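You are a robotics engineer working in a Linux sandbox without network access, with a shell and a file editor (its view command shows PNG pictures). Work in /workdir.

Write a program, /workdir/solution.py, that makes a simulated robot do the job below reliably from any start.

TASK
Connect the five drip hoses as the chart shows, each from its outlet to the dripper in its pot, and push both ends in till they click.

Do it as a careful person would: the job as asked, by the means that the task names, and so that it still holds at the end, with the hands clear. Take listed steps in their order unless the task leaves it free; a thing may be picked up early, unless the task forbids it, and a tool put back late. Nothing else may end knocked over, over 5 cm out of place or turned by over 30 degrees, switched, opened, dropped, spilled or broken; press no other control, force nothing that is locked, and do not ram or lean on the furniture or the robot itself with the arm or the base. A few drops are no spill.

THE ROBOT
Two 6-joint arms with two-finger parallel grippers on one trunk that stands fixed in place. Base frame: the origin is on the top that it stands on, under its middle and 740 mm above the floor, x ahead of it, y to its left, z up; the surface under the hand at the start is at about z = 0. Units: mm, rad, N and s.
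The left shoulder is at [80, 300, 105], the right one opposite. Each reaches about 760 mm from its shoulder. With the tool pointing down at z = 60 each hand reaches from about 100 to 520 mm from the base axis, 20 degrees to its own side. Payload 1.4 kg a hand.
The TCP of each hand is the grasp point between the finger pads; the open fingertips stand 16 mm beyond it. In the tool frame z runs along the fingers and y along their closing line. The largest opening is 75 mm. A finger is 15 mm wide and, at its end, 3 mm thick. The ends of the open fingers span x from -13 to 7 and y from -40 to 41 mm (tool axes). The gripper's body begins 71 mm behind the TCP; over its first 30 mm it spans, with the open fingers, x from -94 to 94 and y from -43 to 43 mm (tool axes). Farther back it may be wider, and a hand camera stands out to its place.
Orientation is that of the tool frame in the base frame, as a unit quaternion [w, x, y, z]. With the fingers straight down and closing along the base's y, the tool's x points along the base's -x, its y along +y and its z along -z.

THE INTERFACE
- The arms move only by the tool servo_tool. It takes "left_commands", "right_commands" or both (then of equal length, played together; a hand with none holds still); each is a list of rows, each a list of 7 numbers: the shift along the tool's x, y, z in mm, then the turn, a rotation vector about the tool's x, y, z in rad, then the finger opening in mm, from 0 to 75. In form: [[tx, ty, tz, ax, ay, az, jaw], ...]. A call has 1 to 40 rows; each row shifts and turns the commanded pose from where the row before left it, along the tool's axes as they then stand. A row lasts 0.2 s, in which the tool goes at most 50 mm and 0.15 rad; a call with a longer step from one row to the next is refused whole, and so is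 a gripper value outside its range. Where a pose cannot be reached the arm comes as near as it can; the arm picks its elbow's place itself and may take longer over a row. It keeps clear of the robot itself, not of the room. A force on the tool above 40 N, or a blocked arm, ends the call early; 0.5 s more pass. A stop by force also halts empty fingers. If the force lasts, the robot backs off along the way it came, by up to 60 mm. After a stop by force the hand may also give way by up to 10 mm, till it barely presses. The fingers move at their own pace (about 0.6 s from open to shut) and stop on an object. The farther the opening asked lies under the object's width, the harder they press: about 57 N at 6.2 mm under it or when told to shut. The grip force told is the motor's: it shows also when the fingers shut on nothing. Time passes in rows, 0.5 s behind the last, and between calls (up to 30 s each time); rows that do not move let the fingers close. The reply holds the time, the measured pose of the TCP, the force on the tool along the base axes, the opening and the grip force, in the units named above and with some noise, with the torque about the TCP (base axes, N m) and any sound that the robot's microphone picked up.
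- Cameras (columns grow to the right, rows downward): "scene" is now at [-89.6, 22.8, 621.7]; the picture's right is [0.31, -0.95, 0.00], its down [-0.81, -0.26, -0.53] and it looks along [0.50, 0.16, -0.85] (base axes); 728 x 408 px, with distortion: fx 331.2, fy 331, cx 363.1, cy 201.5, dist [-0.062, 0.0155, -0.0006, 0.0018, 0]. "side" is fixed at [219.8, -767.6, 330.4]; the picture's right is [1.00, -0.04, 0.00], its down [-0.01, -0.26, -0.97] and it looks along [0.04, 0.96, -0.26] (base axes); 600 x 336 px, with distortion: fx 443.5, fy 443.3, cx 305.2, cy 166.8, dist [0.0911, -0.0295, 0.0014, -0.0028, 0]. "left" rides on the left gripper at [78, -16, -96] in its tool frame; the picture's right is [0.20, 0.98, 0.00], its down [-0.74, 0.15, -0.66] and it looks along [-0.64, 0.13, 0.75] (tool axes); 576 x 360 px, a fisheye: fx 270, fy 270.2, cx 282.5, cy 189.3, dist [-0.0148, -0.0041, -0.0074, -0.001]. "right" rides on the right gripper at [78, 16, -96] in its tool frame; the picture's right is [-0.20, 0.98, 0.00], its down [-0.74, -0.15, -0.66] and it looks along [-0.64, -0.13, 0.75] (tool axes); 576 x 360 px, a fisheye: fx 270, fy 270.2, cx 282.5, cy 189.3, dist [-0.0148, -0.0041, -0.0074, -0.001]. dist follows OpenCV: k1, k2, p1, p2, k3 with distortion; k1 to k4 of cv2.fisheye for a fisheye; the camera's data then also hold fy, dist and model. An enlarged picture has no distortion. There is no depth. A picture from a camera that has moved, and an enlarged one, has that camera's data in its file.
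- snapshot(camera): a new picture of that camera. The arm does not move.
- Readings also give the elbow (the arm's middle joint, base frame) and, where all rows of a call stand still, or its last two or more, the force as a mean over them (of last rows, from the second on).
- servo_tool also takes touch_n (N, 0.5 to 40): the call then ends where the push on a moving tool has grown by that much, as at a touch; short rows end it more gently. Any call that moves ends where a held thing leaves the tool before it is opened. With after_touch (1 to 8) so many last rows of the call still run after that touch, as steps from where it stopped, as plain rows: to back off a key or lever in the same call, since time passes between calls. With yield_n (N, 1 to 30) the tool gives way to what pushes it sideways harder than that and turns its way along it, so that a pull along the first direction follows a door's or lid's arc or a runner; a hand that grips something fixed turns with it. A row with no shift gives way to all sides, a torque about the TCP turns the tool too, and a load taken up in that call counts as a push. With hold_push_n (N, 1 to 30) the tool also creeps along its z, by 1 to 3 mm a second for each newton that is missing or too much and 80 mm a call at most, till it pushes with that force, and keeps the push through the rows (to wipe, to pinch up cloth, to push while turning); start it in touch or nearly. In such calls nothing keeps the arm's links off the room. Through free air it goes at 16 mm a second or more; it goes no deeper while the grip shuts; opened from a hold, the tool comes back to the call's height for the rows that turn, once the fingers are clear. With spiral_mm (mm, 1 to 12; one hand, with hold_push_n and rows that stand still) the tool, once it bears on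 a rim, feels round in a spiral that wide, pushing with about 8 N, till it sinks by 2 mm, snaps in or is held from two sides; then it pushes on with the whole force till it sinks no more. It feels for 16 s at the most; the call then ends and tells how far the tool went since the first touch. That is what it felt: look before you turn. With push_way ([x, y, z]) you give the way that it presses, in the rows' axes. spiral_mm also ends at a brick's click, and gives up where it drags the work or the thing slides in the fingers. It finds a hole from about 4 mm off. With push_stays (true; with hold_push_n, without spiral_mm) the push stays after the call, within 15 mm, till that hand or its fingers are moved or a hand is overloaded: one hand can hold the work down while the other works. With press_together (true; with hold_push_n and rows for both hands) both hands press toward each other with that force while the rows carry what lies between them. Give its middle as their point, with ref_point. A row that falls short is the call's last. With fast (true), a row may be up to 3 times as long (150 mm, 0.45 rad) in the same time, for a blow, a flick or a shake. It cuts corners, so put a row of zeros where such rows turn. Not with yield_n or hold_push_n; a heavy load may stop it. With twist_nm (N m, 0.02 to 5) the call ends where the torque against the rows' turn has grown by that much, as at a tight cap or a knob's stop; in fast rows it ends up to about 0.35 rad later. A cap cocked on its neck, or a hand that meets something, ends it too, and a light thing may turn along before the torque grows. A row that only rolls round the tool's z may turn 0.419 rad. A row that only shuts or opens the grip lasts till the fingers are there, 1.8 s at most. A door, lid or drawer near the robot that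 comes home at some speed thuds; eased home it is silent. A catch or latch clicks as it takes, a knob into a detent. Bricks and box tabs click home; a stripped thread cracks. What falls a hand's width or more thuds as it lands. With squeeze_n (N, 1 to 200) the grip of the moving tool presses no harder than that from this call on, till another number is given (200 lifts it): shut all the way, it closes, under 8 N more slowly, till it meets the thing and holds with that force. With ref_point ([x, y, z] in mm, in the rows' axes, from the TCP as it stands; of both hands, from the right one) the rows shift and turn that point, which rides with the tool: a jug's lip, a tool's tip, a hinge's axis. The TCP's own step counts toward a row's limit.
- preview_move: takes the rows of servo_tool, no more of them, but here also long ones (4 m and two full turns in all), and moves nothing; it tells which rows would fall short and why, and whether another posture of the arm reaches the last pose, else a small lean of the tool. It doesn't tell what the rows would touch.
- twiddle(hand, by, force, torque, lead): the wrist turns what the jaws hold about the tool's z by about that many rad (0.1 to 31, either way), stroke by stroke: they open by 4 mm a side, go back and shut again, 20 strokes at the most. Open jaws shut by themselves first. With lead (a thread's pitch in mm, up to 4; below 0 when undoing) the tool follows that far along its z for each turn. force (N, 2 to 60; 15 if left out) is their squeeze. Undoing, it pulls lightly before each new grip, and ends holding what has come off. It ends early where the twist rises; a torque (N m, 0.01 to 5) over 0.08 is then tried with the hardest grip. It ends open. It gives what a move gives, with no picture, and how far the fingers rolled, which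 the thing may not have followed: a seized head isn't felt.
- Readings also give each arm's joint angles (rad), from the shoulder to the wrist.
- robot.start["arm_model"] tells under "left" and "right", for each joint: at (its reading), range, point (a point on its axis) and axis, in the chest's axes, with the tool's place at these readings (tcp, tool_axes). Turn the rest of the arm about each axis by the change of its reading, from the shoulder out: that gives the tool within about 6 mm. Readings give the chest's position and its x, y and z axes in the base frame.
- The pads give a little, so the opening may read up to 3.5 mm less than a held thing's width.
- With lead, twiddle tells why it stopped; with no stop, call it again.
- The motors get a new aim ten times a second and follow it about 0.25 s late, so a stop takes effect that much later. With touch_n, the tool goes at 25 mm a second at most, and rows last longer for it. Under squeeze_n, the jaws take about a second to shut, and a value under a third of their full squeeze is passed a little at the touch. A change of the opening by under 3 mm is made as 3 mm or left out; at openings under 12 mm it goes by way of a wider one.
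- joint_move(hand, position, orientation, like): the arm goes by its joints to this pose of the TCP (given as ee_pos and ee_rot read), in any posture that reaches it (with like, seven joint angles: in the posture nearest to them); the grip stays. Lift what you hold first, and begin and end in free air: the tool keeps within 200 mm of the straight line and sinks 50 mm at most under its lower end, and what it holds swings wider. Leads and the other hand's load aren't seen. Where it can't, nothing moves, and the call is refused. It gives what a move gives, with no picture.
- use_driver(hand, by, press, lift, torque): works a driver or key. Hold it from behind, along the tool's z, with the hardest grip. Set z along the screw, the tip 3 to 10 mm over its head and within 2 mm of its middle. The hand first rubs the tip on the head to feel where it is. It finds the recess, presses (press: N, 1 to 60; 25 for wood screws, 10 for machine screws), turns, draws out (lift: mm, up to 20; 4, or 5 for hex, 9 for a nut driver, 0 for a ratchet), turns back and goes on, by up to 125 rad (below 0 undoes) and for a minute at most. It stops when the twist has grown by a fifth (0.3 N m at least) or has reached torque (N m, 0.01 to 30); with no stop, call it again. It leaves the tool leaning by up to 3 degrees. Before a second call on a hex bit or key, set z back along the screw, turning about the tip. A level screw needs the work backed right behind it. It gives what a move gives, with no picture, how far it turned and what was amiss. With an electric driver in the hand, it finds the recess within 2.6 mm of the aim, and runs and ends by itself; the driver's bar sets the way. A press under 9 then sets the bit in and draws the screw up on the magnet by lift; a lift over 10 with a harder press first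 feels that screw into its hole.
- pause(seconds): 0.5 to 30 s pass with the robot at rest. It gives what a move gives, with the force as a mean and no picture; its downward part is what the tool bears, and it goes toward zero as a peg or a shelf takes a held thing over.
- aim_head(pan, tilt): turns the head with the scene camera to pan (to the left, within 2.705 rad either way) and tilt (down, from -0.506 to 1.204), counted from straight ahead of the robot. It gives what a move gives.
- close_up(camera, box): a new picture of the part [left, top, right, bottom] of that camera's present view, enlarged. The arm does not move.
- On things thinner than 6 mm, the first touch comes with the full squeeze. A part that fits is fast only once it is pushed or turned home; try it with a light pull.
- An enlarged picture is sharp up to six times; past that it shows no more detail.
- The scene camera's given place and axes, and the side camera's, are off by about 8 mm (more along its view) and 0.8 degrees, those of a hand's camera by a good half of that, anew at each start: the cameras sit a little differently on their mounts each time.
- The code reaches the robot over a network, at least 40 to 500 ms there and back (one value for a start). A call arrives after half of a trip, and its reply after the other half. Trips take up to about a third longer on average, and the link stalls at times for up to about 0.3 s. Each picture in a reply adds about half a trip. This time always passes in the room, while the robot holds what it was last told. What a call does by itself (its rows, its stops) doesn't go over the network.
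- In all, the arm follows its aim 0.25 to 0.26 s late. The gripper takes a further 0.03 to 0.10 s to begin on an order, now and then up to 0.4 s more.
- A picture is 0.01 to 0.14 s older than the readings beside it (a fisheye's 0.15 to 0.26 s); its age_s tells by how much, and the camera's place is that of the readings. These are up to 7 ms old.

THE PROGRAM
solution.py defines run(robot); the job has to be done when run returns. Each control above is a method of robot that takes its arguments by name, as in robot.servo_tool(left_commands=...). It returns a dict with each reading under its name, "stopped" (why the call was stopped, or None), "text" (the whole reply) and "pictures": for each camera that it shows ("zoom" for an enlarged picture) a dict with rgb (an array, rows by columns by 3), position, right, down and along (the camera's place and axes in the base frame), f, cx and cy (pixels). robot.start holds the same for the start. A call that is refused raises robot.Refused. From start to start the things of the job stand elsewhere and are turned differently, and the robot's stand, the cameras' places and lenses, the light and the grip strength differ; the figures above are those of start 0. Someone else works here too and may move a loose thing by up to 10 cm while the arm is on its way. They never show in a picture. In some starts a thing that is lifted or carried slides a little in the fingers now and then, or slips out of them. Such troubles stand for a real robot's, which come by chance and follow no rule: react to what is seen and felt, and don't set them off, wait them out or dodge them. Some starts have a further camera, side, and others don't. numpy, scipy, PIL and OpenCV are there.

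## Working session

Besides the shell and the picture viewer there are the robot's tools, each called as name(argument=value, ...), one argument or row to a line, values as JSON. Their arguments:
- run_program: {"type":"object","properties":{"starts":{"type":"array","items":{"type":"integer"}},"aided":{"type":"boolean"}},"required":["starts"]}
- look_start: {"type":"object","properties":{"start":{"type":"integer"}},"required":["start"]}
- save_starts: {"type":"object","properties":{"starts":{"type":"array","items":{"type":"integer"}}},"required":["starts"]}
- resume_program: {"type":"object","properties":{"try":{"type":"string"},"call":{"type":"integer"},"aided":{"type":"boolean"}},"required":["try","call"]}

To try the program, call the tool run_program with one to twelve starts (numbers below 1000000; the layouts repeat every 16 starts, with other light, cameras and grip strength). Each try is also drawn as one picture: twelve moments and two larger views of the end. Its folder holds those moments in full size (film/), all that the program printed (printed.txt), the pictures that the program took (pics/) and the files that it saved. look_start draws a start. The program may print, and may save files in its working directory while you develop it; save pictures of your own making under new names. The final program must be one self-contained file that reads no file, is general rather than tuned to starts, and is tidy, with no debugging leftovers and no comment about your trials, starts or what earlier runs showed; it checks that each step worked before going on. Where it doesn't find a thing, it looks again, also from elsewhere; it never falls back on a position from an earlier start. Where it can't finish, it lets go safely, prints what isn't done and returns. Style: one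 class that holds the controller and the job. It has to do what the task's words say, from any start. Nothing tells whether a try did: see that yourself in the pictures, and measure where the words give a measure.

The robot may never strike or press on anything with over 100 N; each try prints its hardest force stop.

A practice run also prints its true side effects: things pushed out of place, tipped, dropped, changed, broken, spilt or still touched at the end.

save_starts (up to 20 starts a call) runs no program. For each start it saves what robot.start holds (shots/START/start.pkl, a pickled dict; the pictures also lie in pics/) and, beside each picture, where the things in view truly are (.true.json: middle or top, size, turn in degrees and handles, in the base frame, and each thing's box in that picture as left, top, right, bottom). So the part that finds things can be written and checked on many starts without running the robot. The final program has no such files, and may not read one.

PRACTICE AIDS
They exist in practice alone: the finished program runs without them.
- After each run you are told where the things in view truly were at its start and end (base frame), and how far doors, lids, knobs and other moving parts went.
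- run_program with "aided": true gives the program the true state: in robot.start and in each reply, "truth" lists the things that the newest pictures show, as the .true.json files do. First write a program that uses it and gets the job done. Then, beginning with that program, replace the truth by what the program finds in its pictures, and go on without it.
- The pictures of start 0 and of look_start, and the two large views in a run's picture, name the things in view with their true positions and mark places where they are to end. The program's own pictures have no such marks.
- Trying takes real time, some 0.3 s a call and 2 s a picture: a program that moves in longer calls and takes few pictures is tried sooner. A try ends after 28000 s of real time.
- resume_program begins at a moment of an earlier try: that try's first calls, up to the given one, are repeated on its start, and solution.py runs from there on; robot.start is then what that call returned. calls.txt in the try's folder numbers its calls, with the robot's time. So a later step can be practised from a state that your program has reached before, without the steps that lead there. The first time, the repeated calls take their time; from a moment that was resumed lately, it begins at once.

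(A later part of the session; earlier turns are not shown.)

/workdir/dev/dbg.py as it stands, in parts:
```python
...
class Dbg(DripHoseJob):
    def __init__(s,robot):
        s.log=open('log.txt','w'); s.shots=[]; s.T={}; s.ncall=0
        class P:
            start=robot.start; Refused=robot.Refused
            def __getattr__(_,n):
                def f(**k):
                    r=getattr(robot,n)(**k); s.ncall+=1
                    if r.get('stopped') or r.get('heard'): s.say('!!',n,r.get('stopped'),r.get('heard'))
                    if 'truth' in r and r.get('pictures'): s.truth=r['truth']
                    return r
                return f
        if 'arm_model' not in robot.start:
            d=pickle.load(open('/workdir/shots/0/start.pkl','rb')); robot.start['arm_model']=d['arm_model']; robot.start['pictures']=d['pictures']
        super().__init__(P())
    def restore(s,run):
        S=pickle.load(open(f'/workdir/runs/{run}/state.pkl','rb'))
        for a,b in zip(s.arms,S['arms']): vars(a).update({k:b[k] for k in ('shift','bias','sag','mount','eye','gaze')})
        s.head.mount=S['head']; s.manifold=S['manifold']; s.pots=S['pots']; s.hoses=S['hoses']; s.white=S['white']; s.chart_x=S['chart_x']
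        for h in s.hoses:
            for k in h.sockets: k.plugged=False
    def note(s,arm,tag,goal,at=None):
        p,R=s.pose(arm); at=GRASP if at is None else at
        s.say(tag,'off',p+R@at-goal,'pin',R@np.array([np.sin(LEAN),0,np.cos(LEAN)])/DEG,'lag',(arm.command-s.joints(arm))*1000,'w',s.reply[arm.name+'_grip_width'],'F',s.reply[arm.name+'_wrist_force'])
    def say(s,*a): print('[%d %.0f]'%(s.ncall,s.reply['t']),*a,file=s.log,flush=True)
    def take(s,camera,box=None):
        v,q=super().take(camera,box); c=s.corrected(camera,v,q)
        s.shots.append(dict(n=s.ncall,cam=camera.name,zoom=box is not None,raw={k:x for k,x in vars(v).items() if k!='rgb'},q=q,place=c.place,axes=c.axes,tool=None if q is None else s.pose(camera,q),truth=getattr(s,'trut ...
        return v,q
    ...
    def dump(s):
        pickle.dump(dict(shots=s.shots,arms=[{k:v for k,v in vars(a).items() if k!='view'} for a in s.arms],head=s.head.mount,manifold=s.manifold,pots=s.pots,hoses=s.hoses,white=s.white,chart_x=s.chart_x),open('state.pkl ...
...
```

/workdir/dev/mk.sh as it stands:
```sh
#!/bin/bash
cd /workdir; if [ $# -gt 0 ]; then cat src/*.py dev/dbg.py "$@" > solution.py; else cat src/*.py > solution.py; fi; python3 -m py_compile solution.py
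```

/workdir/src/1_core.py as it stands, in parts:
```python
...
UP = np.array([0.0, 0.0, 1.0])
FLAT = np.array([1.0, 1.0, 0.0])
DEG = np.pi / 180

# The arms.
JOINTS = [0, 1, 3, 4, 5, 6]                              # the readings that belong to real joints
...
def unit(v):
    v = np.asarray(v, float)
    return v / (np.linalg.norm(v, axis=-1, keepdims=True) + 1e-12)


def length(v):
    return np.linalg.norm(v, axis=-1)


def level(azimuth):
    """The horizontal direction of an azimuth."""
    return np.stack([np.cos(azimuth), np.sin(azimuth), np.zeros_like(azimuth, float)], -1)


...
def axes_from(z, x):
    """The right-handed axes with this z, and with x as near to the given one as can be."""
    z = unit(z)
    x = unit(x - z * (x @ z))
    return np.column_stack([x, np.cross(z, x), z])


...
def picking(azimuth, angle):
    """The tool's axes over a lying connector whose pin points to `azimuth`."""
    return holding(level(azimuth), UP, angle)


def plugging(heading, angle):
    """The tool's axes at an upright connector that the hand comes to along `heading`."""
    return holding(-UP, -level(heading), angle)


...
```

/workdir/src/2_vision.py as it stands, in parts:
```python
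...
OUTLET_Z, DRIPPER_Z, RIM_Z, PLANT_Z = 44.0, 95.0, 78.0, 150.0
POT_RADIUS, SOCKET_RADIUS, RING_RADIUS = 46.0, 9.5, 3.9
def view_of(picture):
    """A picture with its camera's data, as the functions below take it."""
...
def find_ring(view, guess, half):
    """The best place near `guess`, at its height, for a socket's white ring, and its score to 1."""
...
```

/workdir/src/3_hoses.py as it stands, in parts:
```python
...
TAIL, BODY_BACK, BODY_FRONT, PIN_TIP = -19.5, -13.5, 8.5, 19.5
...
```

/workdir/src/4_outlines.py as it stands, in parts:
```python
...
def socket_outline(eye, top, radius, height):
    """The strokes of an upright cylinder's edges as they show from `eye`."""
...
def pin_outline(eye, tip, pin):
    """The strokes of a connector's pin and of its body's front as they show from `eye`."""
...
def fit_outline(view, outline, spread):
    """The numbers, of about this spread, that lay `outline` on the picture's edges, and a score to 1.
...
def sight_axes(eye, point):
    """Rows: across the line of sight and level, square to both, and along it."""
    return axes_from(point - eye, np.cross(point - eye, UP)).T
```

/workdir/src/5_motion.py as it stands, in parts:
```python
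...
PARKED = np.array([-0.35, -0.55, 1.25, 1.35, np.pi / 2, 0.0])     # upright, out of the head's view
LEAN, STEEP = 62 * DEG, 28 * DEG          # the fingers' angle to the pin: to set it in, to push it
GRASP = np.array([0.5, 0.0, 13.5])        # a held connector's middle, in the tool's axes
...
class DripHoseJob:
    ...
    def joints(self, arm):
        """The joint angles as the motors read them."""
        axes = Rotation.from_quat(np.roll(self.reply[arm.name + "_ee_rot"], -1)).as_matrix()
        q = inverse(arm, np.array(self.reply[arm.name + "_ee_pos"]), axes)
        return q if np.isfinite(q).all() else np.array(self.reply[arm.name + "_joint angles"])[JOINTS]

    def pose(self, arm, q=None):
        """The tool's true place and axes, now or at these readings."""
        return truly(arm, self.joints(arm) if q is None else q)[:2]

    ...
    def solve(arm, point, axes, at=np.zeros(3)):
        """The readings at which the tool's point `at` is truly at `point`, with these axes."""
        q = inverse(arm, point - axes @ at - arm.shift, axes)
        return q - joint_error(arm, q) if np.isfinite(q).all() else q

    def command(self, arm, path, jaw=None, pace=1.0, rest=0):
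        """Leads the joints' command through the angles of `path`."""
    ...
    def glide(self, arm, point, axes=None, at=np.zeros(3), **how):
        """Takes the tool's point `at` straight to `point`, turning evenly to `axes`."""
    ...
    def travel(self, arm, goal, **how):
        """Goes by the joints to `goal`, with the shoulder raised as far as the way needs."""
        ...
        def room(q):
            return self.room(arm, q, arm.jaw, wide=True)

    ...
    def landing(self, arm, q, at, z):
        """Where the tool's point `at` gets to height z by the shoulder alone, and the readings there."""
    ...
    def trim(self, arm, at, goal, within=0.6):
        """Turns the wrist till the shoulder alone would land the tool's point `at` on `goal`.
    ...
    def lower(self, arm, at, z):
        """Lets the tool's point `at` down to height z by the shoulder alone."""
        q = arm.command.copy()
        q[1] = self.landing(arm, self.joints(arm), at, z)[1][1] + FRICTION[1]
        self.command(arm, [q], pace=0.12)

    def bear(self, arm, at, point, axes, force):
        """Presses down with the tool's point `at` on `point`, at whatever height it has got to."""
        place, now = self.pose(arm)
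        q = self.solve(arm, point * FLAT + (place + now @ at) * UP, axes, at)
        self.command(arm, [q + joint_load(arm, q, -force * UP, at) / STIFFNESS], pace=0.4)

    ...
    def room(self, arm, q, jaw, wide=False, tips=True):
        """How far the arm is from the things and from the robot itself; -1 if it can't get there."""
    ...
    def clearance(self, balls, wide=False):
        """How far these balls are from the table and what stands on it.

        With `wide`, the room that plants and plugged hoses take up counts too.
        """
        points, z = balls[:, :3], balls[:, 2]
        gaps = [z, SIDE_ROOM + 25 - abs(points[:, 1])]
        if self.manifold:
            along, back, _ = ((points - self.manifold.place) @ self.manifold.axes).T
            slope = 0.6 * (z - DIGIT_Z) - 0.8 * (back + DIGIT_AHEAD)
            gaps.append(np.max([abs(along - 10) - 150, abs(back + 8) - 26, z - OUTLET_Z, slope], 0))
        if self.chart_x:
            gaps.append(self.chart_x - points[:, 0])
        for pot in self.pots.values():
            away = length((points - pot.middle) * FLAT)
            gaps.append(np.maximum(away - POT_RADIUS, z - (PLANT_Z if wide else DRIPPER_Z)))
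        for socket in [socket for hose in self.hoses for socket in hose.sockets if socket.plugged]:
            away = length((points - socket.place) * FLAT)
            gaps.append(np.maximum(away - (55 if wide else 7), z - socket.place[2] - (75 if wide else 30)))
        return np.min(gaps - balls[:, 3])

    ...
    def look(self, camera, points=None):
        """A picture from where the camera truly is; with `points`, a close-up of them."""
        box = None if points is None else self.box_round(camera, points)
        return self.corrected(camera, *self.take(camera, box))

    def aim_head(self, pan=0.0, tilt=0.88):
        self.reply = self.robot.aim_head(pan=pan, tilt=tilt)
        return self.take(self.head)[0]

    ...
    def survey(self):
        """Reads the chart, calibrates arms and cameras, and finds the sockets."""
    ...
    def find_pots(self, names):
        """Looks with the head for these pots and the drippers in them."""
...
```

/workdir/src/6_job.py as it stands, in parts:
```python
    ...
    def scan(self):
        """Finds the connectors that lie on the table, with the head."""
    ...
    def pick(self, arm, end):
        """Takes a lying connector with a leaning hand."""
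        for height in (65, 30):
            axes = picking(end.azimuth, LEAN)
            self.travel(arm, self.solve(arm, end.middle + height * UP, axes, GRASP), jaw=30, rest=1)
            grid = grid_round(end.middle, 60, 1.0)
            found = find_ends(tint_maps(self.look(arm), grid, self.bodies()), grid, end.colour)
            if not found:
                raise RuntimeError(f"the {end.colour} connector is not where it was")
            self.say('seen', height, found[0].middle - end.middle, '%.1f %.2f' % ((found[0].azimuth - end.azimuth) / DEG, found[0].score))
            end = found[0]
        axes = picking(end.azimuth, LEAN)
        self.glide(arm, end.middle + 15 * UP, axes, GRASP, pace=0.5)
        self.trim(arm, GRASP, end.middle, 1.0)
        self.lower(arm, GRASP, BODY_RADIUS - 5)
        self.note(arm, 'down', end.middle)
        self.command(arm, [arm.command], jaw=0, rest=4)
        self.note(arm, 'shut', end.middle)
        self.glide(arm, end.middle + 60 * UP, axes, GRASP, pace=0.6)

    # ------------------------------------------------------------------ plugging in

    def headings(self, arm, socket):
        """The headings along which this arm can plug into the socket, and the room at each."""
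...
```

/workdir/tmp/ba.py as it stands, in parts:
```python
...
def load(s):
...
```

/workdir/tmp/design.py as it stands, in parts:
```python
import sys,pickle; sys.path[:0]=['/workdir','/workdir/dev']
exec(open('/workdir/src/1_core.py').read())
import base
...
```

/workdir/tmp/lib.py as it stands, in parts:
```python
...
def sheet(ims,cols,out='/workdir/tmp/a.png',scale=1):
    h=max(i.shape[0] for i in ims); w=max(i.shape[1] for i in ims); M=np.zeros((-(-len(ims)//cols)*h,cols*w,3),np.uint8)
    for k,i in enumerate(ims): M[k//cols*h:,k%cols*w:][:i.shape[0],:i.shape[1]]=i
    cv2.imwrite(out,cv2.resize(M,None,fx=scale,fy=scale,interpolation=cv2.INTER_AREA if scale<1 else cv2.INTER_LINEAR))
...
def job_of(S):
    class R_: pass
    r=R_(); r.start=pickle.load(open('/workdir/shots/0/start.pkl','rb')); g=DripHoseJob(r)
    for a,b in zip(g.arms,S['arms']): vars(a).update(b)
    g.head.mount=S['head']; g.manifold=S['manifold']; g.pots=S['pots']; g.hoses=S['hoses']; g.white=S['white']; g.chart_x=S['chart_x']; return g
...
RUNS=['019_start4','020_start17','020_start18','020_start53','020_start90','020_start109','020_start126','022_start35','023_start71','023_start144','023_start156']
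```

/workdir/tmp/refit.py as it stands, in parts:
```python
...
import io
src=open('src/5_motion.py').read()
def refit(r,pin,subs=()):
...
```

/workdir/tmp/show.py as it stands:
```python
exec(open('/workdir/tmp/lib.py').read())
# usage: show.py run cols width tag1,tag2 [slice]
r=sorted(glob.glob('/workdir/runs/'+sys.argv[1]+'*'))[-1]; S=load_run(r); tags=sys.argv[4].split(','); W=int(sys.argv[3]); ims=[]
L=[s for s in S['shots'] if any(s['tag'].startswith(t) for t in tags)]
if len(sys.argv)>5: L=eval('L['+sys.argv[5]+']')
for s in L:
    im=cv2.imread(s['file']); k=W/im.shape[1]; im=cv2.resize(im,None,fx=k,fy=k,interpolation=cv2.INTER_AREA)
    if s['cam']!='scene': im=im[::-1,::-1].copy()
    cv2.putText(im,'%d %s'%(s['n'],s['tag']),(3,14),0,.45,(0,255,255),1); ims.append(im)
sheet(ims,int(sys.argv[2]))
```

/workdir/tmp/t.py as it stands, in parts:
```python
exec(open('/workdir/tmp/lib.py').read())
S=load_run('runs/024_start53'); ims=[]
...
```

View /workdir/tmp/a.png

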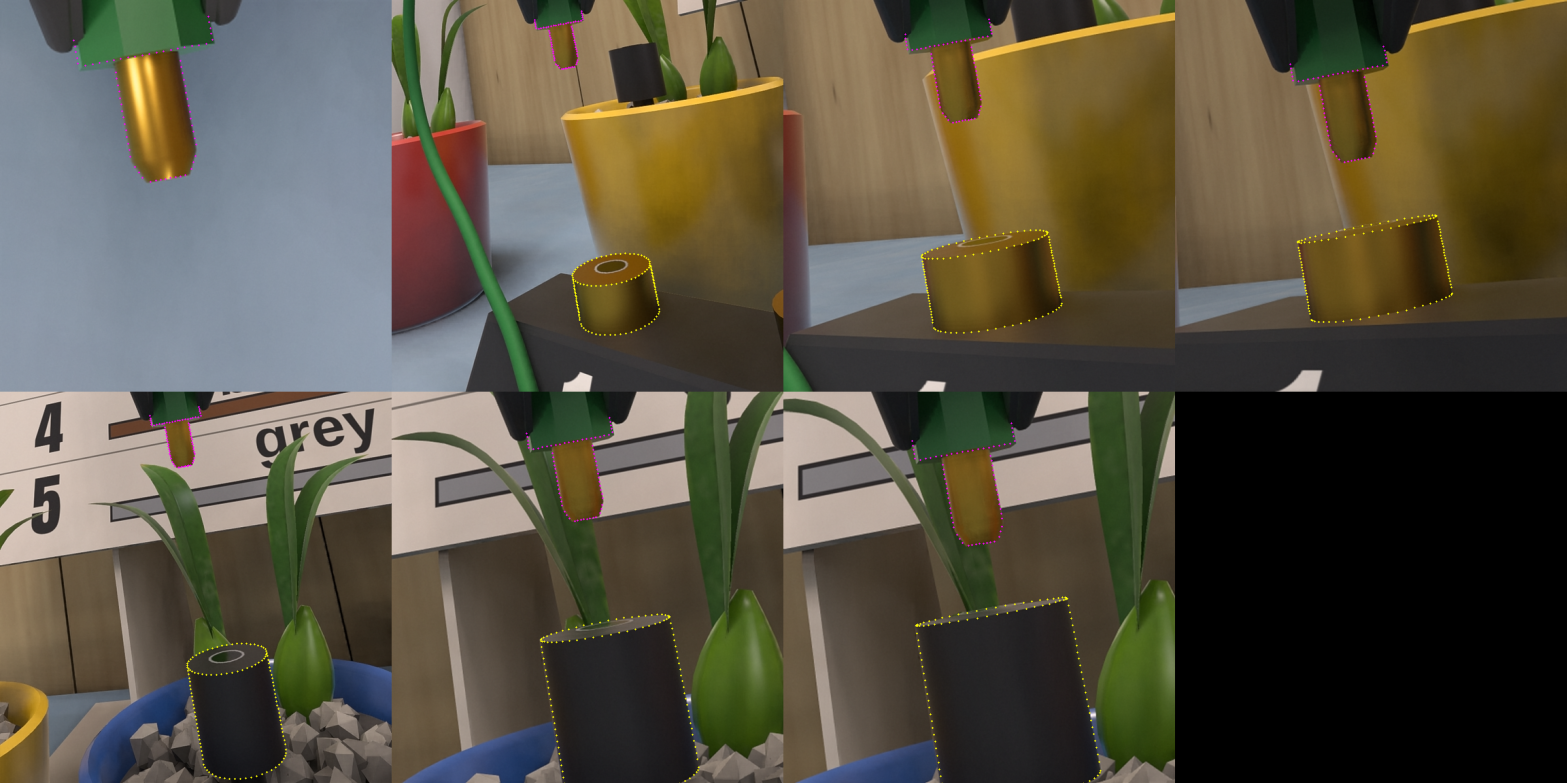

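```bash
cd /workdir && cat > tmp/lay.py <<'E'
exec(open('/workdir/tmp/lib.py').read())
ims=[]
for n in range(16):
    f=glob.glob(f'shots/{n}/pics/*scene.png')[0]; im=cv2.imread(f)[40:340,110:690].copy(); cv2.putText(im,str(n),(3,20),0,.7,(0,255,255),2); ims.append(im)
sheet(ims,4,scale=.8)
E
python3 tmp/lay.py; ls runs | tail -5; ls runs/024_start53
```

```text
022_start35
023_start144
023_start156
023_start71
024_start53
calls.txt
film
film.png
log.txt
pics
printed.txt
solution.py
state.pkl
```

View /workdir/tmp/a.png

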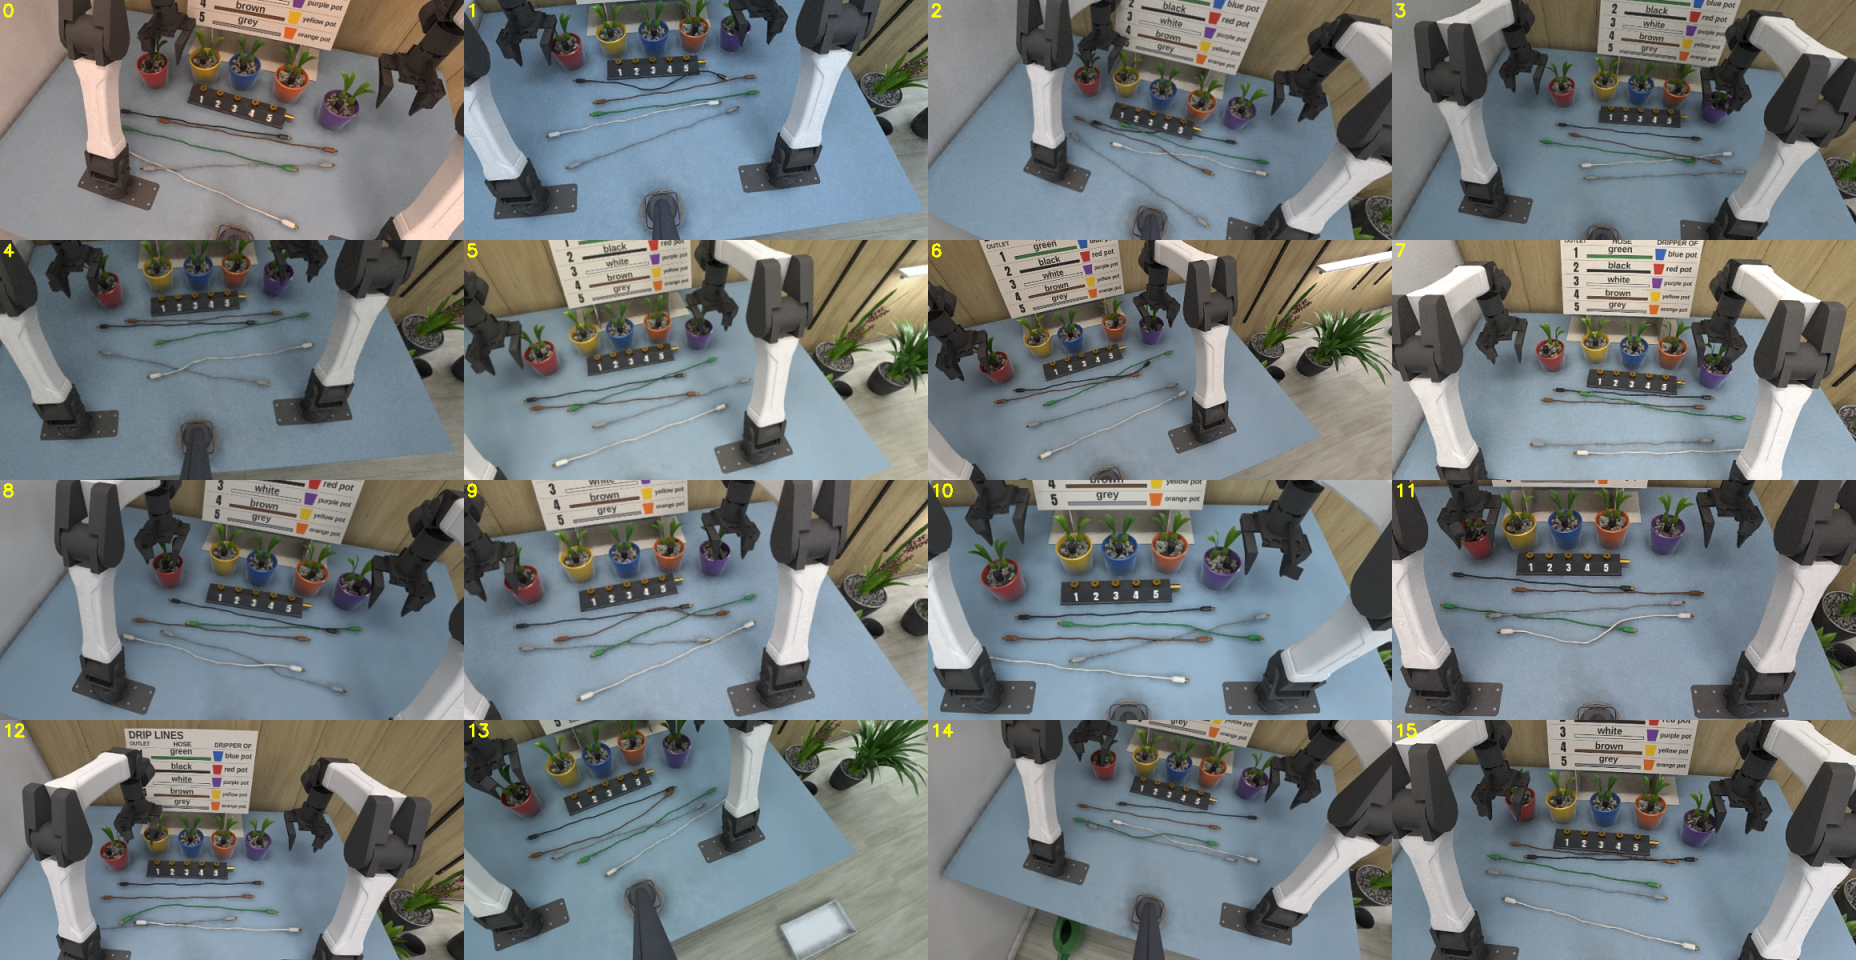

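```bash
cd /workdir && python3 - <<'E'
p='src/6_job.py'; s=open(p).read()
s=s.replace('''        self.glide(arm, end.middle + 60 * UP, axes, GRASP, pace=0.6)
''','''        self.glide(arm, end.middle + 60 * UP, axes, GRASP, pace=0.6)
        arm.pin = np.array([np.sin(LEAN), 0, np.cos(LEAN)])
        arm.tip = GRASP + PIN_TIP * arm.pin
        self.sight(arm)
''')
s=s.rstrip('\n')+'''

    def sight(self, arm, socket=None, slack=1.0):
        """Finds the held pin anew in a close-up, and the socket that it is over."""
        place, axes = self.pose(arm)
        tip, pin = place + axes @ arm.tip, axes @ arm.pin
        points = [tip - 4 * pin] + ([socket.place - 6 * UP] if socket else [])
        view = self.look(arm, np.vstack([point + 14 * CUBE for point in points]))
        ways = axes_from(tip - view.place, pin).T
        x, score = fit_outline(view, lambda x: pin_outline(view.place, tip + x[:3] @ ways, unit(pin + x[3] * ways[1])),
                               (2.5, 1.0, 2.0, 0.04))
        self.say('pin', x, '%.2f' % score)
        if score < 0.35:
            raise RuntimeError("the pin is not in the fingers")
        arm.tip, arm.pin = arm.tip + x[:3] @ ways @ axes, unit(pin + x[3] * ways[1]) @ axes
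        if socket:
            if slack > 1:
                socket.place = find_ring(view, socket.place, 16)[0]
            socket.place = self.fit_socket(view, socket, slack)

    def fit_socket(self, view, socket, slack=1.0):
        ways = sight_axes(view.place, socket.place)
        x, score = fit_outline(view, lambda x: socket_outline(view.place, socket.place + x @ ways, SOCKET_RADIUS, 20.3 if socket.pot else 10),
                               np.array([1.2, 1.2, 2.5]) * slack)
        self.say('socket', x, '%.2f' % score)
        if score < 0.3:
            raise RuntimeError(f"{socket.name} is not to be seen")
        return socket.place + x @ ways

    def set_in(self, arm, socket, heading):
        axes = plugging(heading, LEAN)
        self.travel(arm, self.solve(arm, socket.place + 70 * UP - 50 * level(heading), axes, arm.tip))
        for gap, slack in ((40, 2.5), (11, 1.0)):
            self.glide(arm, socket.place + gap * UP, axes, arm.tip, pace=0.5, rest=1)
            self.sight(arm, socket, slack)
        for _ in range(3):
            aim = socket.place - 0.0 * level(heading)
            miss = self.landing(arm, self.joints(arm), arm.tip, aim[2])[0] - aim
            self.say('miss', miss)
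            if length(miss) < 0.8:
                break
            self.trim(arm, arm.tip, aim)
            self.sight(arm, socket)
        self.lower(arm, arm.tip, socket.place[2] - 7)
        self.note(arm, 'lowered', socket.place, arm.tip); self.tag = 'low'; self.look(arm, socket.place + 24 * CUBE)
        for force in (5, 9):
            self.bear(arm, arm.tip, socket.place, axes, force)
            self.note(arm, 'bear %d' % force, socket.place, arm.tip)
        self.look(arm, socket.place + 24 * CUBE)
        self.bear(arm, arm.tip, socket.place, axes, 1)
        self.note(arm, 'relaxed', socket.place, arm.tip); self.look(arm, socket.place + 24 * CUBE)

    def push_home(self, arm, socket, heading):
        self.command(arm, [arm.command], jaw=26, rest=2)
        self.tag = 'open'; self.look(arm, socket.place + 24 * CUBE)
        hold = socket.place + (PIN_TIP - 5 + 4) * UP
        axes = plugging(heading, STEEP)
        self.glide(arm, hold, axes, GRASP, pace=0.5, rest=1)
        self.note(arm, 'pivoted', hold); self.tag = 'pivot'; self.look(arm, socket.place + 24 * CUBE)
        self.command(arm, [arm.command], jaw=0, rest=4)
        self.note(arm, 'shut', hold); self.look(arm, socket.place + 24 * CUBE)
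        clicks = self.clicks
        for force in range(8, 37, 4):
            self.bear(arm, GRASP, hold, axes, force)
            self.note(arm, 'push %d' % force, hold)
            if self.clicks > clicks:
                break
        self.bear(arm, GRASP, hold, axes, 0)
        self.note(arm, 'relaxed', hold)
        self.command(arm, [arm.command], jaw=26, rest=2)
        self.tag = 'done'; self.look(arm, socket.place + 24 * CUBE)
        self.glide(arm, hold + 25 * UP - 45 * level(heading), axes, GRASP, pace=0.6)
        self.look(arm, socket.place + 24 * CUBE)
        socket.plugged = True
'''
open(p,'w').write(s)
p='src/1_core.py'; s=open(p).read()
s=s.replace("DEG = np.pi / 180\n","DEG = np.pi / 180\nCUBE = np.array(list(itertools.product((-1.0, 1.0), repeat=3)))\n")
open(p,'w').write(s)
p='dev/dbg.py'; s=open(p).read()
s=s.replace("        for h in s.hoses:\n            for k in h.sockets: k.plugged=False\n","        for h in s.hoses:\n            for k in h.sockets: k.plugged=k.name in plugged\n        for a in s.arms:\n            if abs(s.joints(a)-PARKED).max()<.05: a.command=PARKED; a.parked=True\n        s.head.view=view_of(pickle.load(open('/workdir/shots/0/start.pkl','rb'))['pictures']['scene'])\n        s.aim_head()\n        for a in s.arms: s.take(a)\n").replace("def restore(s,run):","def restore(s,run,plugged=()):")
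open(p,'w').write(s)
E
cat > dev/x3.py <<'E'
def run(robot):
    g=Dbg(robot)
    try:
        g.restore('024_start53'); g.tag='table'; E=g.scan()
        arm=g.arms[1]; end=min([e for e in E if e.colour=='green'],key=lambda e:e.middle[1]); g.tag='pick'; g.pick(arm,end)
        k=g.hoses[0].sockets[0]; g.tag='set'; g.set_in(arm,k,50*DEG); g.push_home(arm,k,50*DEG)
        g.tag='table'; E=g.scan(); g.say([(e.colour,e.middle[:2],round(e.azimuth/DEG)) for e in E])
    except Exception: g.say(traceback.format_exc()); print(traceback.format_exc()[-300:])
    g.dump()
E
bash dev/mk.sh dev/x3.py; cat runs/024_start53/log.txt | sed -n 1,18p | cut -c1-260
```

```text
[54 81] adjust 7.4s head [ 2.9 -3.5  5.8] [-1.   0.1 -0.5] manifold [437.8 -46.    0. ]
[54 81] left [5.  1.5 4.5] [-0.4  0.2  0.6 -2.  -2.9 -0.6] [ 0.   2.1  1.3  2.3 -6.   0. ] [ 0.1 -0.4 10.3] [ 0.4 -0.3  0. ]
[54 81] right [-4.2 -0.5  2.6] [-0.3  1.  -0.4 -1.5  1.5 -0.3] [ 0.  -0.2  0.4  5.   3.1  0. ] [-0.4 -4.7  0.1] [0.5 0.3 0. ]
[61 90] [('green', array([299. , 142.7]), 99), ('black', array([359.4, 268.7]), 86), ('white', array([153., 184.]), 98), ('brown', array([327.3, 250. ]), 82), ('grey', array([232. ,  77.4]), 95), ('green', array([ 371. , -304.7]), -80), ('black', array([ 336.3
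[61 90] outlet 1 left [(-80, 8), (-70, 20), (-60, 19), (-50, 15), (-40, 12), (-30, 10), (-20, 9), (-10, 10), (0, 12), (10, 14), (20, 18), (30, 14), (40, 11)]
[61 90] outlet 1 right [(-20, 9), (-10, 10), (0, 12), (10, 14), (20, 18), (30, 14), (40, 11), (50, 10), (60, 9), (70, 10)]
[61 90] the blue pot left [(-50, 30), (-40, 30), (-30, 30), (-20, 30)]
[61 90] the blue pot right [(-10, 30), (0, 30), (10, 30), (20, 30), (30, 30), (40, 30), (50, 30), (60, 28), (70, 12)]
[61 90] outlet 2 left [(-80, 6), (-70, 6), (-60, 6), (-50, 8), (-40, 10), (-30, 13), (-20, 12), (-10, 9), (0, 7), (10, 6), (20, 7), (30, 8)]
[61 90] outlet 2 right [(-30, 13), (-20, 12), (-10, 9), (0, 7), (10, 6), (20, 7), (30, 8), (40, 11), (50, 15), (60, 17), (70, 15), (80, 9)]
[61 90] the red pot left [(-80, 30), (-70, 30), (-60, 30), (-50, 30), (-40, 30), (-30, 30), (-20, 30), (-10, 30), (0, 30), (10, 30), (20, 30), (30, 30), (40, 30), (50, 30)]
[61 90] the red pot right []
[61 90] outlet 3 left [(-80, 11), (-70, 10), (-60, 6), (-50, 5), (-40, 5), (-30, 5), (-20, 5), (-10, 5), (0, 5), (10, 8), (20, 5)]
[61 90] outlet 3 right [(-40, 5), (-30, 5), (-20, 5), (-10, 5), (0, 5), (10, 8), (20, 5), (30, 5), (40, 5), (50, 5), (60, 5), (70, 5), (80, 4)]
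[61 90] the purple pot left []
[61 90] the purple pot right [(-60, 30), (-50, 30), (-40, 30), (-30, 30), (-20, 30), (-10, 30), (0, 30), (10, 30), (20, 30), (30, 30), (40, 30), (50, 30), (60, 30), (70, 30)]
[61 90] outlet 4 left [(-80, 5), (-70, 20), (-60, 21), (-50, 21), (-40, 21), (-30, 21), (-20, 21), (-10, 21), (0, 21)]
[61 90] outlet 4 right [(-40, 21), (-30, 21), (-20, 21), (-10, 21), (0, 21), (10, 21), (20, 21), (30, 21), (40, 22), (50, 21), (60, 21), (70, 21), (80, 5)]
```

resume_program(
  try="024_start53",
  call=61,
  aided=true,
)

```text
start 53: the program crashed; ended at 94 s after 0 calls; force stops 0; side effects: none; picture: runs/025_start53/film.png
truly, at the start (base frame, mm): green drip hose middle [331.0, -76.0, 3.0]; green hose connector middle [293.0, 147.0, 6.0], turned -89.0 degrees; green hose connector middle [369.0, -299.0, 6.0], turned -169.0 degrees; black drip hose middle [343.0, 46.0, 3.0]; black hose connector middle [352.0, 272.0, 6.0], turned 179.0 degrees; black hose connector middle [333.0, -180.0, 6.0], turned -168.0 degrees; white drip hose middle [172.0, -40.0, 3.0]; white hose connector middle [146.0, 185.0, 6.0], turned -174.0 degrees; white hose connector middle [198.0, -265.0, 6.0], turned -174.0 degrees; brown drip hose middle [290.0, 28.0, 3.0]; brown hose connector middle [319.0, 253.0, 6.0], turned 172.0 degrees; brown hose connector middle [261.0, -196.0, 6.0], turned 172.0 degrees; grey drip hose middle [246.0, -145.0, 3.0]; grey hose connector middle [225.0, 80.0, 6.0], turned -175.0 degrees; grey hose connector middle [267.0, -371.0, 6.0], turned -176.0 degrees; purple orchid pot middle [459.0, -275.0, 74.0], turned -100.0 degrees
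truly, at the end (base frame, mm): green drip hose middle [331.0, -76.0, 3.0]; green hose connector middle [293.0, 147.0, 6.0], turned -89.0 degrees; green hose connector middle [369.0, -299.0, 6.0], turned -169.0 degrees; black drip hose middle [343.0, 46.0, 3.0]; black hose connector middle [352.0, 272.0, 6.0], turned 179.0 degrees; black hose connector middle [333.0, -180.0, 6.0], turned -168.0 degrees; white drip hose middle [172.0, -40.0, 3.0]; white hose connector middle [146.0, 185.0, 6.0], turned -174.0 degrees; white hose connector middle [198.0, -265.0, 6.0], turned -174.0 degrees; brown drip hose middle [290.0, 28.0, 3.0]; brown hose connector middle [319.0, 253.0, 6.0], turned 172.0 degrees; brown hose connector middle [261.0, -196.0, 6.0], turned 172.0 degrees; grey drip hose middle [246.0, -145.0, 3.0]; grey hose connector middle [225.0, 80.0, 6.0], turned -175.0 degrees; grey hose connector middle [267.0, -371.0, 6.0], turned -176.0 degrees
Traceback (most recent call last):
  File "solution.py", line 1089, in run
    g=Dbg(robot)
  File "solution.py", line 1061, in __init__
    super().__init__(P())
    ~~~~~~~~~~~~~~~~^^^^^
  File "solution.py", line 562, in __init__
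    self.arms = [self.new_arm("left", 1), self.new_arm("right", -1)]
                 ~~~~~~~~~~~~^^^^^^^^^^^
  File "solution.py", line 576, in new_arm
    arm.command, arm.view = self.joints(arm), view_of(start["pictures"][name])
                                                      ~~~~~~~~~~~~~~~~~^^^^^^
KeyError: 'left'
```

```bash
cd /workdir && python3 - <<'E'
p='dev/dbg.py'; s=open(p).read()
s=s.replace("if 'arm_model' not in robot.start:","if 'left' not in robot.start.get('pictures',{}) or 'arm_model' not in robot.start:")
s=s.replace("robot.start['pictures']=d['pictures']","robot.start['pictures']=d['pictures']\n            if 'left_ee_pos' not in robot.start: r=robot.pause(seconds=.5); robot.start.update({k:v for k,v in r.items() if k!='pictures'})\n            robot.start['chest position']=robot.start.get('chest position',d['chest position'])")
s=s.replace("s.head.view=view_of(pickle.load(open('/workdir/shots/0/start.pkl','rb'))['pictures']['scene'])\n        ","")
open(p,'w').write(s)
E
bash dev/mk.sh dev/x3.py; grep -n "arm_model" dev/dbg.py | cut -c1-200; python3 -c "
import pickle
for n in (0,5,7):
    d=pickle.load(open(f'shots/{n}/start.pkl','rb')); print(d['arm_model']['left']['point'][0], d['chest position'])"; sed -n 58,64p runs/024_start53/calls.txt | cut -c1-150
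```

```text
18:        if 'left' not in robot.start.get('pictures',{}) or 'arm_model' not in robot.start:
19:            d=pickle.load(open('/workdir/shots/0/start.pkl','rb')); robot.start['arm_model']=d['arm_model']; robot.start['pictures']=d['pictures']
[60.0, 300.0, -40.9] [-0.0, -0.0, 104.9]
[60.0, 300.0, -40.9] [-0.0, 0.0, 105.0]
[60.0, 300.0, -40.9] [-0.0, -0.1, 105.2]
58 90.3 s close_up
59 90.6 s close_up
60 91.8 s close_up
61 93.6 s close_up
62 101.3 s servo_tool
63 101.5 s snapshot
64 102.8 s servo_tool
```

resume_program(
  try="024_start53",
  call=61,
  aided=true,
)

```text
start 53: the program ran to its end; ended at 164 s after 56 calls; force stops 0; side effects: none; picture: runs/026_start53/film.png
truly, at the start (base frame, mm): green drip hose middle [331.0, -76.0, 3.0]; green hose connector middle [293.0, 147.0, 6.0], turned -89.0 degrees; green hose connector middle [369.0, -299.0, 6.0], turned -169.0 degrees; black drip hose middle [343.0, 46.0, 3.0]; black hose connector middle [352.0, 272.0, 6.0], turned 179.0 degrees; black hose connector middle [333.0, -180.0, 6.0], turned -168.0 degrees; white drip hose middle [172.0, -40.0, 3.0]; white hose connector middle [146.0, 185.0, 6.0], turned -174.0 degrees; white hose connector middle [198.0, -265.0, 6.0], turned -174.0 degrees; brown drip hose middle [290.0, 28.0, 3.0]; brown hose connector middle [319.0, 253.0, 6.0], turned 172.0 degrees; brown hose connector middle [261.0, -196.0, 6.0], turned 172.0 degrees; grey drip hose middle [246.0, -145.0, 3.0]; grey hose connector middle [225.0, 80.0, 6.0], turned -175.0 degrees; grey hose connector middle [267.0, -371.0, 6.0], turned -176.0 degrees; purple orchid pot middle [459.0, -275.0, 74.0], turned -100.0 degrees
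truly, at the end (base frame, mm): green drip hose middle [364.0, 53.0, 23.0]; green hose connector middle [294.0, 143.0, 6.0], turned -172.0 degrees; green hose connector middle [435.0, 60.0, 53.0], turned -129.0 degrees; black drip hose middle [340.0, 47.0, 4.0]; black hose connector middle [352.0, 272.0, 6.0], turned 178.0 degrees; black hose connector middle [333.0, -178.0, 6.0], turned 179.0 degrees; white drip hose middle [172.0, -40.0, 3.0]; white hose connector middle [146.0, 185.0, 6.0], turned -174.0 degrees; white hose connector middle [198.0, -265.0, 6.0], turned -174.0 degrees; brown drip hose middle [288.0, 29.0, 3.0]; brown hose connector middle [319.0, 253.0, 6.0], turned 172.0 degrees; brown hose connector middle [261.0, -196.0, 6.0], turned 173.0 degrees; grey drip hose middle [246.0, -145.0, 3.0]; grey hose connector middle [225.0, 80.0, 6.0], turned -175.0 degrees; grey hose connector middle [267.0, -371.0, 6.0], turned -176.0 degrees
```

```bash
cd /workdir && cut -c1-190 runs/026_start53/log.txt; python3 tmp/show.py 026 5 310 set,low,open,pivot,done
```

```text
[8 106] seen 65 [ 0.3 -0.6  0. ] -0.9 1.11
[10 107] seen 30 [0.  0.3 0. ] 0.1 1.12
[15 113] down off [-2.2 -2.  -2.1] pin [  9.7 -56.5   1.3] lag [-6.5 17.   2.8 -2.6  7.1 -8.1] w 29.8 F [-1.5, -0.3, 2.5]
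[16 115] shut off [-0.9 -2.5 -2.4] pin [  9.9 -56.4   1.6] lag [-6.7 13.   3.4  2.   0.1 -5.4] w 11.2 F [-0.1, 0.5, 2.0]
[18 116] pin [-0.9  0.   0.6  0. ] 0.55
[21 122] pin [0.1 0.1 0.6 0. ] 0.65
[21 122] socket [-0.4  0.3  9.2] 0.46
[23 124] pin [ 0.  -0.  -1.7 -0. ] 0.64
[23 124] socket [ 1.4  0.2 -0.8] 0.47
[23 124] miss [-2.4 -0.6  0. ]
[28 128] pin [ 0.  -0.  -0.8  0. ] 0.64
[28 128] socket [-0.1  0.   0. ] 0.48
[28 128] miss [-0.2 -0.7  0. ]
[29 130] lowered off [-0.1  0.4 -0.7] pin [ -0.1  -0.7 -57.3] lag [-1.5 19.3  8.4 -7.6 -2.3 -1.6] w 11.2 F [-4.9, -3.9, 3.1]
[31 131] bear 5 off [-0.2 -0.7 -1.9] pin [ -0.3  -0.7 -57.3] lag [-1.3 29.  34.7 79.3  2.3  2.9] w 11.2 F [-1.1, 0.1, 5.3]
[32 132] bear 9 off [-1.7 -2.6 -6.2] pin [ -0.6  -1.2 -57.3] lag [ -1.9  53.6  51.  151.8   4.9   4.9] w 11.2 F [0.2, 0.0, 7.6]
[34 134] relaxed off [-0.5 -1.3 -4.1] pin [  0.   -0.4 -57.3] lag [-2.1 15.2  6.3  5.8 -7.7  1. ] w 11.2 F [-3.1, -2.9, 2.6]
[38 140] pivoted off [-1.5 -1.8  1.1] pin [-20.8 -24.8 -47.3] lag [ 3.4 12.1 -7.7 -1.7  6.4 -1.6] w 26.2 F [-5.3, -4.1, -3.1]
[40 142] shut off [-1.7 -0.8  1.4] pin [-20.8 -24.8 -47.3] lag [ 1.5  9.6 -2.3 -4.4  5.6 -3.3] w 11.2 F [-3.7, -4.0, -0.4]
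[42 144] push 8 off [-1.4 -2.9 -0.4] pin [-21.  -25.  -47.1] lag [ 2.  47.7 33.4 47.8  7.4  1.2] w 11.2 F [1.3, 1.1, 6.8]
[43 145] push 12 off [-2.3 -3.1 -2.3] pin [-21.  -25.3 -46.9] lag [-0.4 72.6 50.2 74.5  7.7  1.2] w 11.2 F [1.3, 2.0, 12.9]
[44 146] push 16 off [-2.3 -4.1 -3.6] pin [-21.  -25.4 -46.9] lag [ 0.7 98.1 68.7 99.4 11.   2.1] w 11.2 F [0.9, 0.5, 16.5]
[45 147] push 20 off [-4.4 -4.4 -5.3] pin [-21.2 -25.6 -46.7] lag [ -2.1 126.   79.7 127.2  13.4   0.4] w 11.2 F [-2.3, -2.9, 18.4]
[46 148] push 24 off [-5.6 -6.  -8.8] pin [-21.4 -26.  -46.4] lag [ -1.8 149.6  93.9 152.   16.7   2.6] w 11.2 F [-2.1, -0.9, 24.3]
[47 148] !! servo_tool None snap
[47 149] push 28 off [ -6.2  -7.7 -17.9] pin [-21.8 -26.4 -45.9] lag [ -0.9 164.3 109.1 179.7  18.7   2.4] w 11.2 F [0.9, 0.8, 26.7]
[48 152] relaxed off [-2.2 -1.4 -5.9] pin [-20.6 -24.6 -47.5] lag [ -1.4  15.   22.4 -38.1  -2.4  -2.4] w 10.9 F [-0.8, -0.9, 4.3]
[56 161] [('green', array([300.3, 139.3]), 97), ('black', array([359.4, 268.7]), 86), ('white', array([153., 184.]), 98), ('brown', array([327.3, 249.7]), 82), ('grey', array([232. ,  77.4])
```

View /workdir/tmp/a.png

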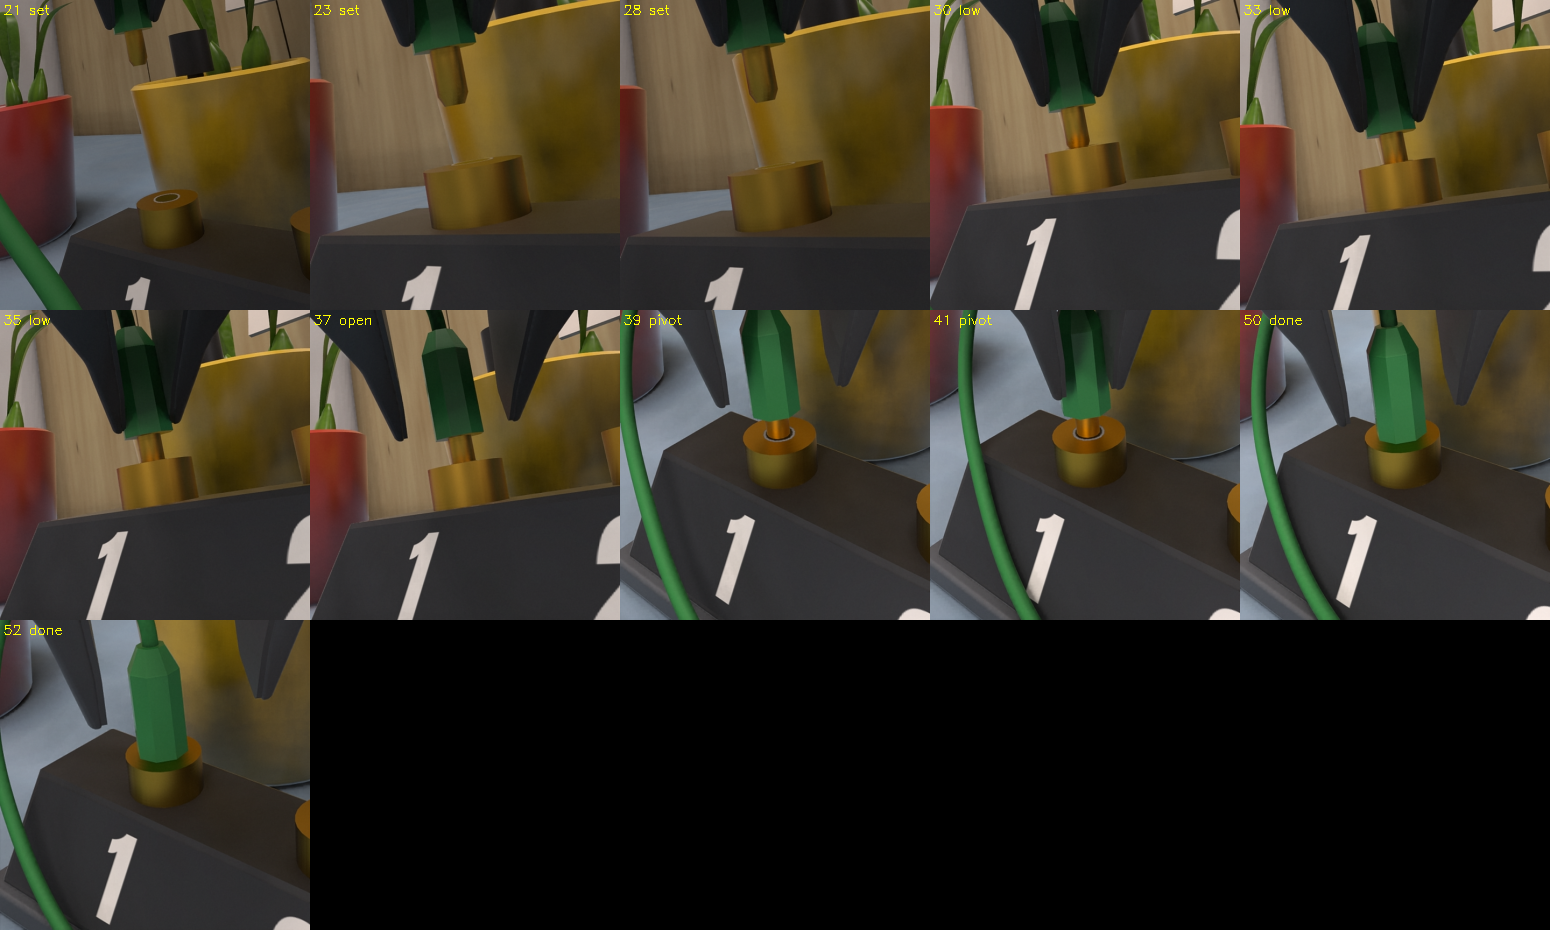

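```bash
cd /workdir && python3 - <<'E'
p='src/5_motion.py'; s=open(p).read()
s=s.replace('''            gaps.append(np.maximum(away - POT_RADIUS, z - (PLANT_Z if wide else DRIPPER_Z)))
''','''            gaps.append(np.maximum(away - POT_RADIUS, z - (PLANT_Z if wide else RIM_Z)))
            gaps.append(np.maximum(away - 25, z - DRIPPER_Z))
''')
open(p,'w').write(s)
E
cat > tmp/reach.py <<'E'
exec(open('/workdir/tmp/lib.py').read())
for r in RUNS:
    try: S=pickle.load(open('runs/'+r+'/state.pkl','rb')); S.setdefault('chart_x',None); g=job_of(S)
    except Exception as e: print(r,e); continue
    out=[]
    for h in g.hoses:
        for k in h.sockets:
            o=''
            for a in g.arms:
                H=g.headings(a,k); o+= ' %s[%d,%d]'%(a.name[0],round(min(H)/DEG),round(max(H)/DEG)) if H else ''
            out.append((k.name[-1] if not k.pot else k.pot[:3])+o)
    print(r[4:],g.manifold.place[:2].round(),' | '.join(out))
E
python3 tmp/reach.py
```

```text
start4 [423.  -9.] 1 l[-80,40] r[-10,80] | blu l[-60,-10] r[-10,70] | 2 l[-100,40] r[-20,80] | red l[-70,60] | 3 l[-80,30] r[-30,80] | pur r[-60,70] | 4 l[-80,20] r[-40,90] | yel l[-50,40] | 5 l[-80,-10] r[-40,80] | ora r[-50,50]
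start17 [415. -15.] 1 l[-80,40] r[-10,80] | blu l[-70,0] r[-20,70] | 2 l[-90,40] r[-30,80] | red l[-80,60] | 3 l[-80,30] r[-30,80] | pur r[-60,60] | 4 l[-80,20] r[-40,90] | yel l[-50,40] | 5 l[-80,0] r[-50,90] | ora r[-50,60]
start18 [320.  91.] 1 l[-80,40] r[20,80] | blu l[-70,30] r[0,70] | 2 l[-90,40] r[0,80] | red l[-40,70] | 3 l[-80,30] r[-10,80] | pur r[-40,70] | 4 l[-80,30] r[-20,90] | yel l[-50,50] | 5 l[-80,20] r[-20,90] | ora l[-70,20] r[-30,80]
start53 [438. -40.] 1 l[-70,40] r[-20,80] | blu l[-50,-20] r[-10,70] | 2 l[-90,30] r[-30,80] | red l[-80,50] | 3 l[-80,20] r[-40,80] | pur r[-60,70] | 4 l[-80,0] r[-40,80] | yel l[-50,30] | 5 r[-50,70] | ora r[-50,40]
start90 [326.  42.] 1 l[-70,40] r[0,80] | blu l[-70,30] r[-10,70] | 2 l[-100,30] r[-10,80] | red l[-60,60] | 3 l[-70,30] r[-20,80] | pur r[-50,80] | 4 l[-70,20] r[-20,90] | yel l[-40,40] | 5 l[-70,20] r[-30,80] | ora l[-60,-10] r[-30,50]
start109 [376. -12.] 1 l[-80,40] r[-20,80] | blu l[-70,10] r[-20,80] | 2 l[-90,30] r[-20,80] | red l[-80,50] | 3 l[-80,30] r[-30,80] | pur r[-60,70] | 4 l[-80,20] r[-30,90] | yel l[-50,40] | 5 l[-80,10] r[-40,70] | ora r[-40,40]
start126 [421.  27.] 1 l[-70,50] r[20,80] | blu l[-70,20] r[10,70] | 2 l[-80,40] r[-10,80] | red l[-70,60] | 3 l[-80,30] r[-30,80] | pur r[-50,50] | 4 l[-80,30] r[-30,100] | yel l[-50,50] | 5 l[-80,20] r[-40,100] | ora r[-30,60]
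start35 [428. -78.] 1 l[-80,30] r[-30,80] | blu r[-30,70] | 2 l[-100,30] r[-30,80] | red l[-80,50] | 3 l[-70,10] r[-40,80] | pur r[-70,60] | 4 l[-70,-30] r[-50,90] | yel l[-50,20] | 5 r[-50,80] | ora r[-50,50]
start71 [408. -88.] 1 l[-90,30] r[-30,70] | blu r[-40,70] | 2 l[-110,20] r[-40,70] | red l[-80,50] | 3 l[-80,10] r[-40,70] | pur r[-70,50] | 4 l[-80,-20] r[-50,80] | yel l[-50,10] r[30,40] | 5 r[-50,70] | ora r[-60,30]
start144 [370.  75.] 1 l[-70,50] r[40,70] | blu l[-60,40] r[20,60] | 2 l[-90,40] r[0,80] | red l[-40,70] | 3 l[-80,40] r[-20,80] | pur r[-50,90] | 4 l[-80,30] r[-20,90] | yel l[-50,50] | 5 l[-80,20] r[-30,80] | ora l[-70,0] r[-30,50]
start156 [379.  73.] 1 l[-70,50] r[40,70] | blu l[-70,30] r[10,70] | 2 l[-80,40] r[0,80] | red l[-50,70] | 3 l[-80,40] r[-20,80] | pur r[-50,60] | 4 l[-80,30] r[-20,90] | yel l[-30,50] | 5 l[-80,20] r[-30,100] | ora l[-70,0] r[-30,70]
```

```bash
cd /workdir && cat > dev/x4.py <<'E'
def run(robot):
    g=Dbg(robot); L,R=g.arms
    try:
        g.survey(); g.dump()
        for i,j,arm in ((0,0,R),(1,0,R),(4,0,L),(3,0,R),(2,0,L),(0,1,L),(3,1,L),(4,1,R),(1,1,L),(2,1,R)):
            hose=g.hoses[i]; k=hose.sockets[j]
            g.tag='table'; E=[e for e in g.scan() if e.colour==hose.colour]; g.say('==',hose.colour,k.name,[(e.middle[:2],round(e.azimuth/DEG),round(e.score,2)) for e in E])
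            E=[e for e in E if min(g.room(arm,g.solve(arm,e.middle+h*UP,picking(e.azimuth,LEAN),GRASP),30,tips=False) for h in (0,65))>2]
            if not E: g.say('no end'); continue
            end=max(E,key=lambda e:e.middle[1]*arm.side)
            if k.pot: g.find_pots([k.pot])
            H=g.headings(arm,k); hd=min(H,key=lambda h:abs(h+arm.side*15*DEG)-min(H[h],10)/50); g.say('heading',hd/DEG)
            g.tag='pick'; g.pick(arm,end); g.tag='set'; g.set_in(arm,k,hd); g.push_home(arm,k,hd)
            p,A=g.pose(arm); g.glide(arm,p-60*level(hd)+50*UP)
        g.tag='table'; g.scan(); g.look(g.head,g.manifold.place+[(x,y,z) for x in (-200,200) for y in (-280,280) for z in (0,150)])
    except Exception: g.say(traceback.format_exc()); print(traceback.format_exc()[-300:])
    g.dump()
E
bash dev/mk.sh dev/x4.py
```

```text
(no output)
```

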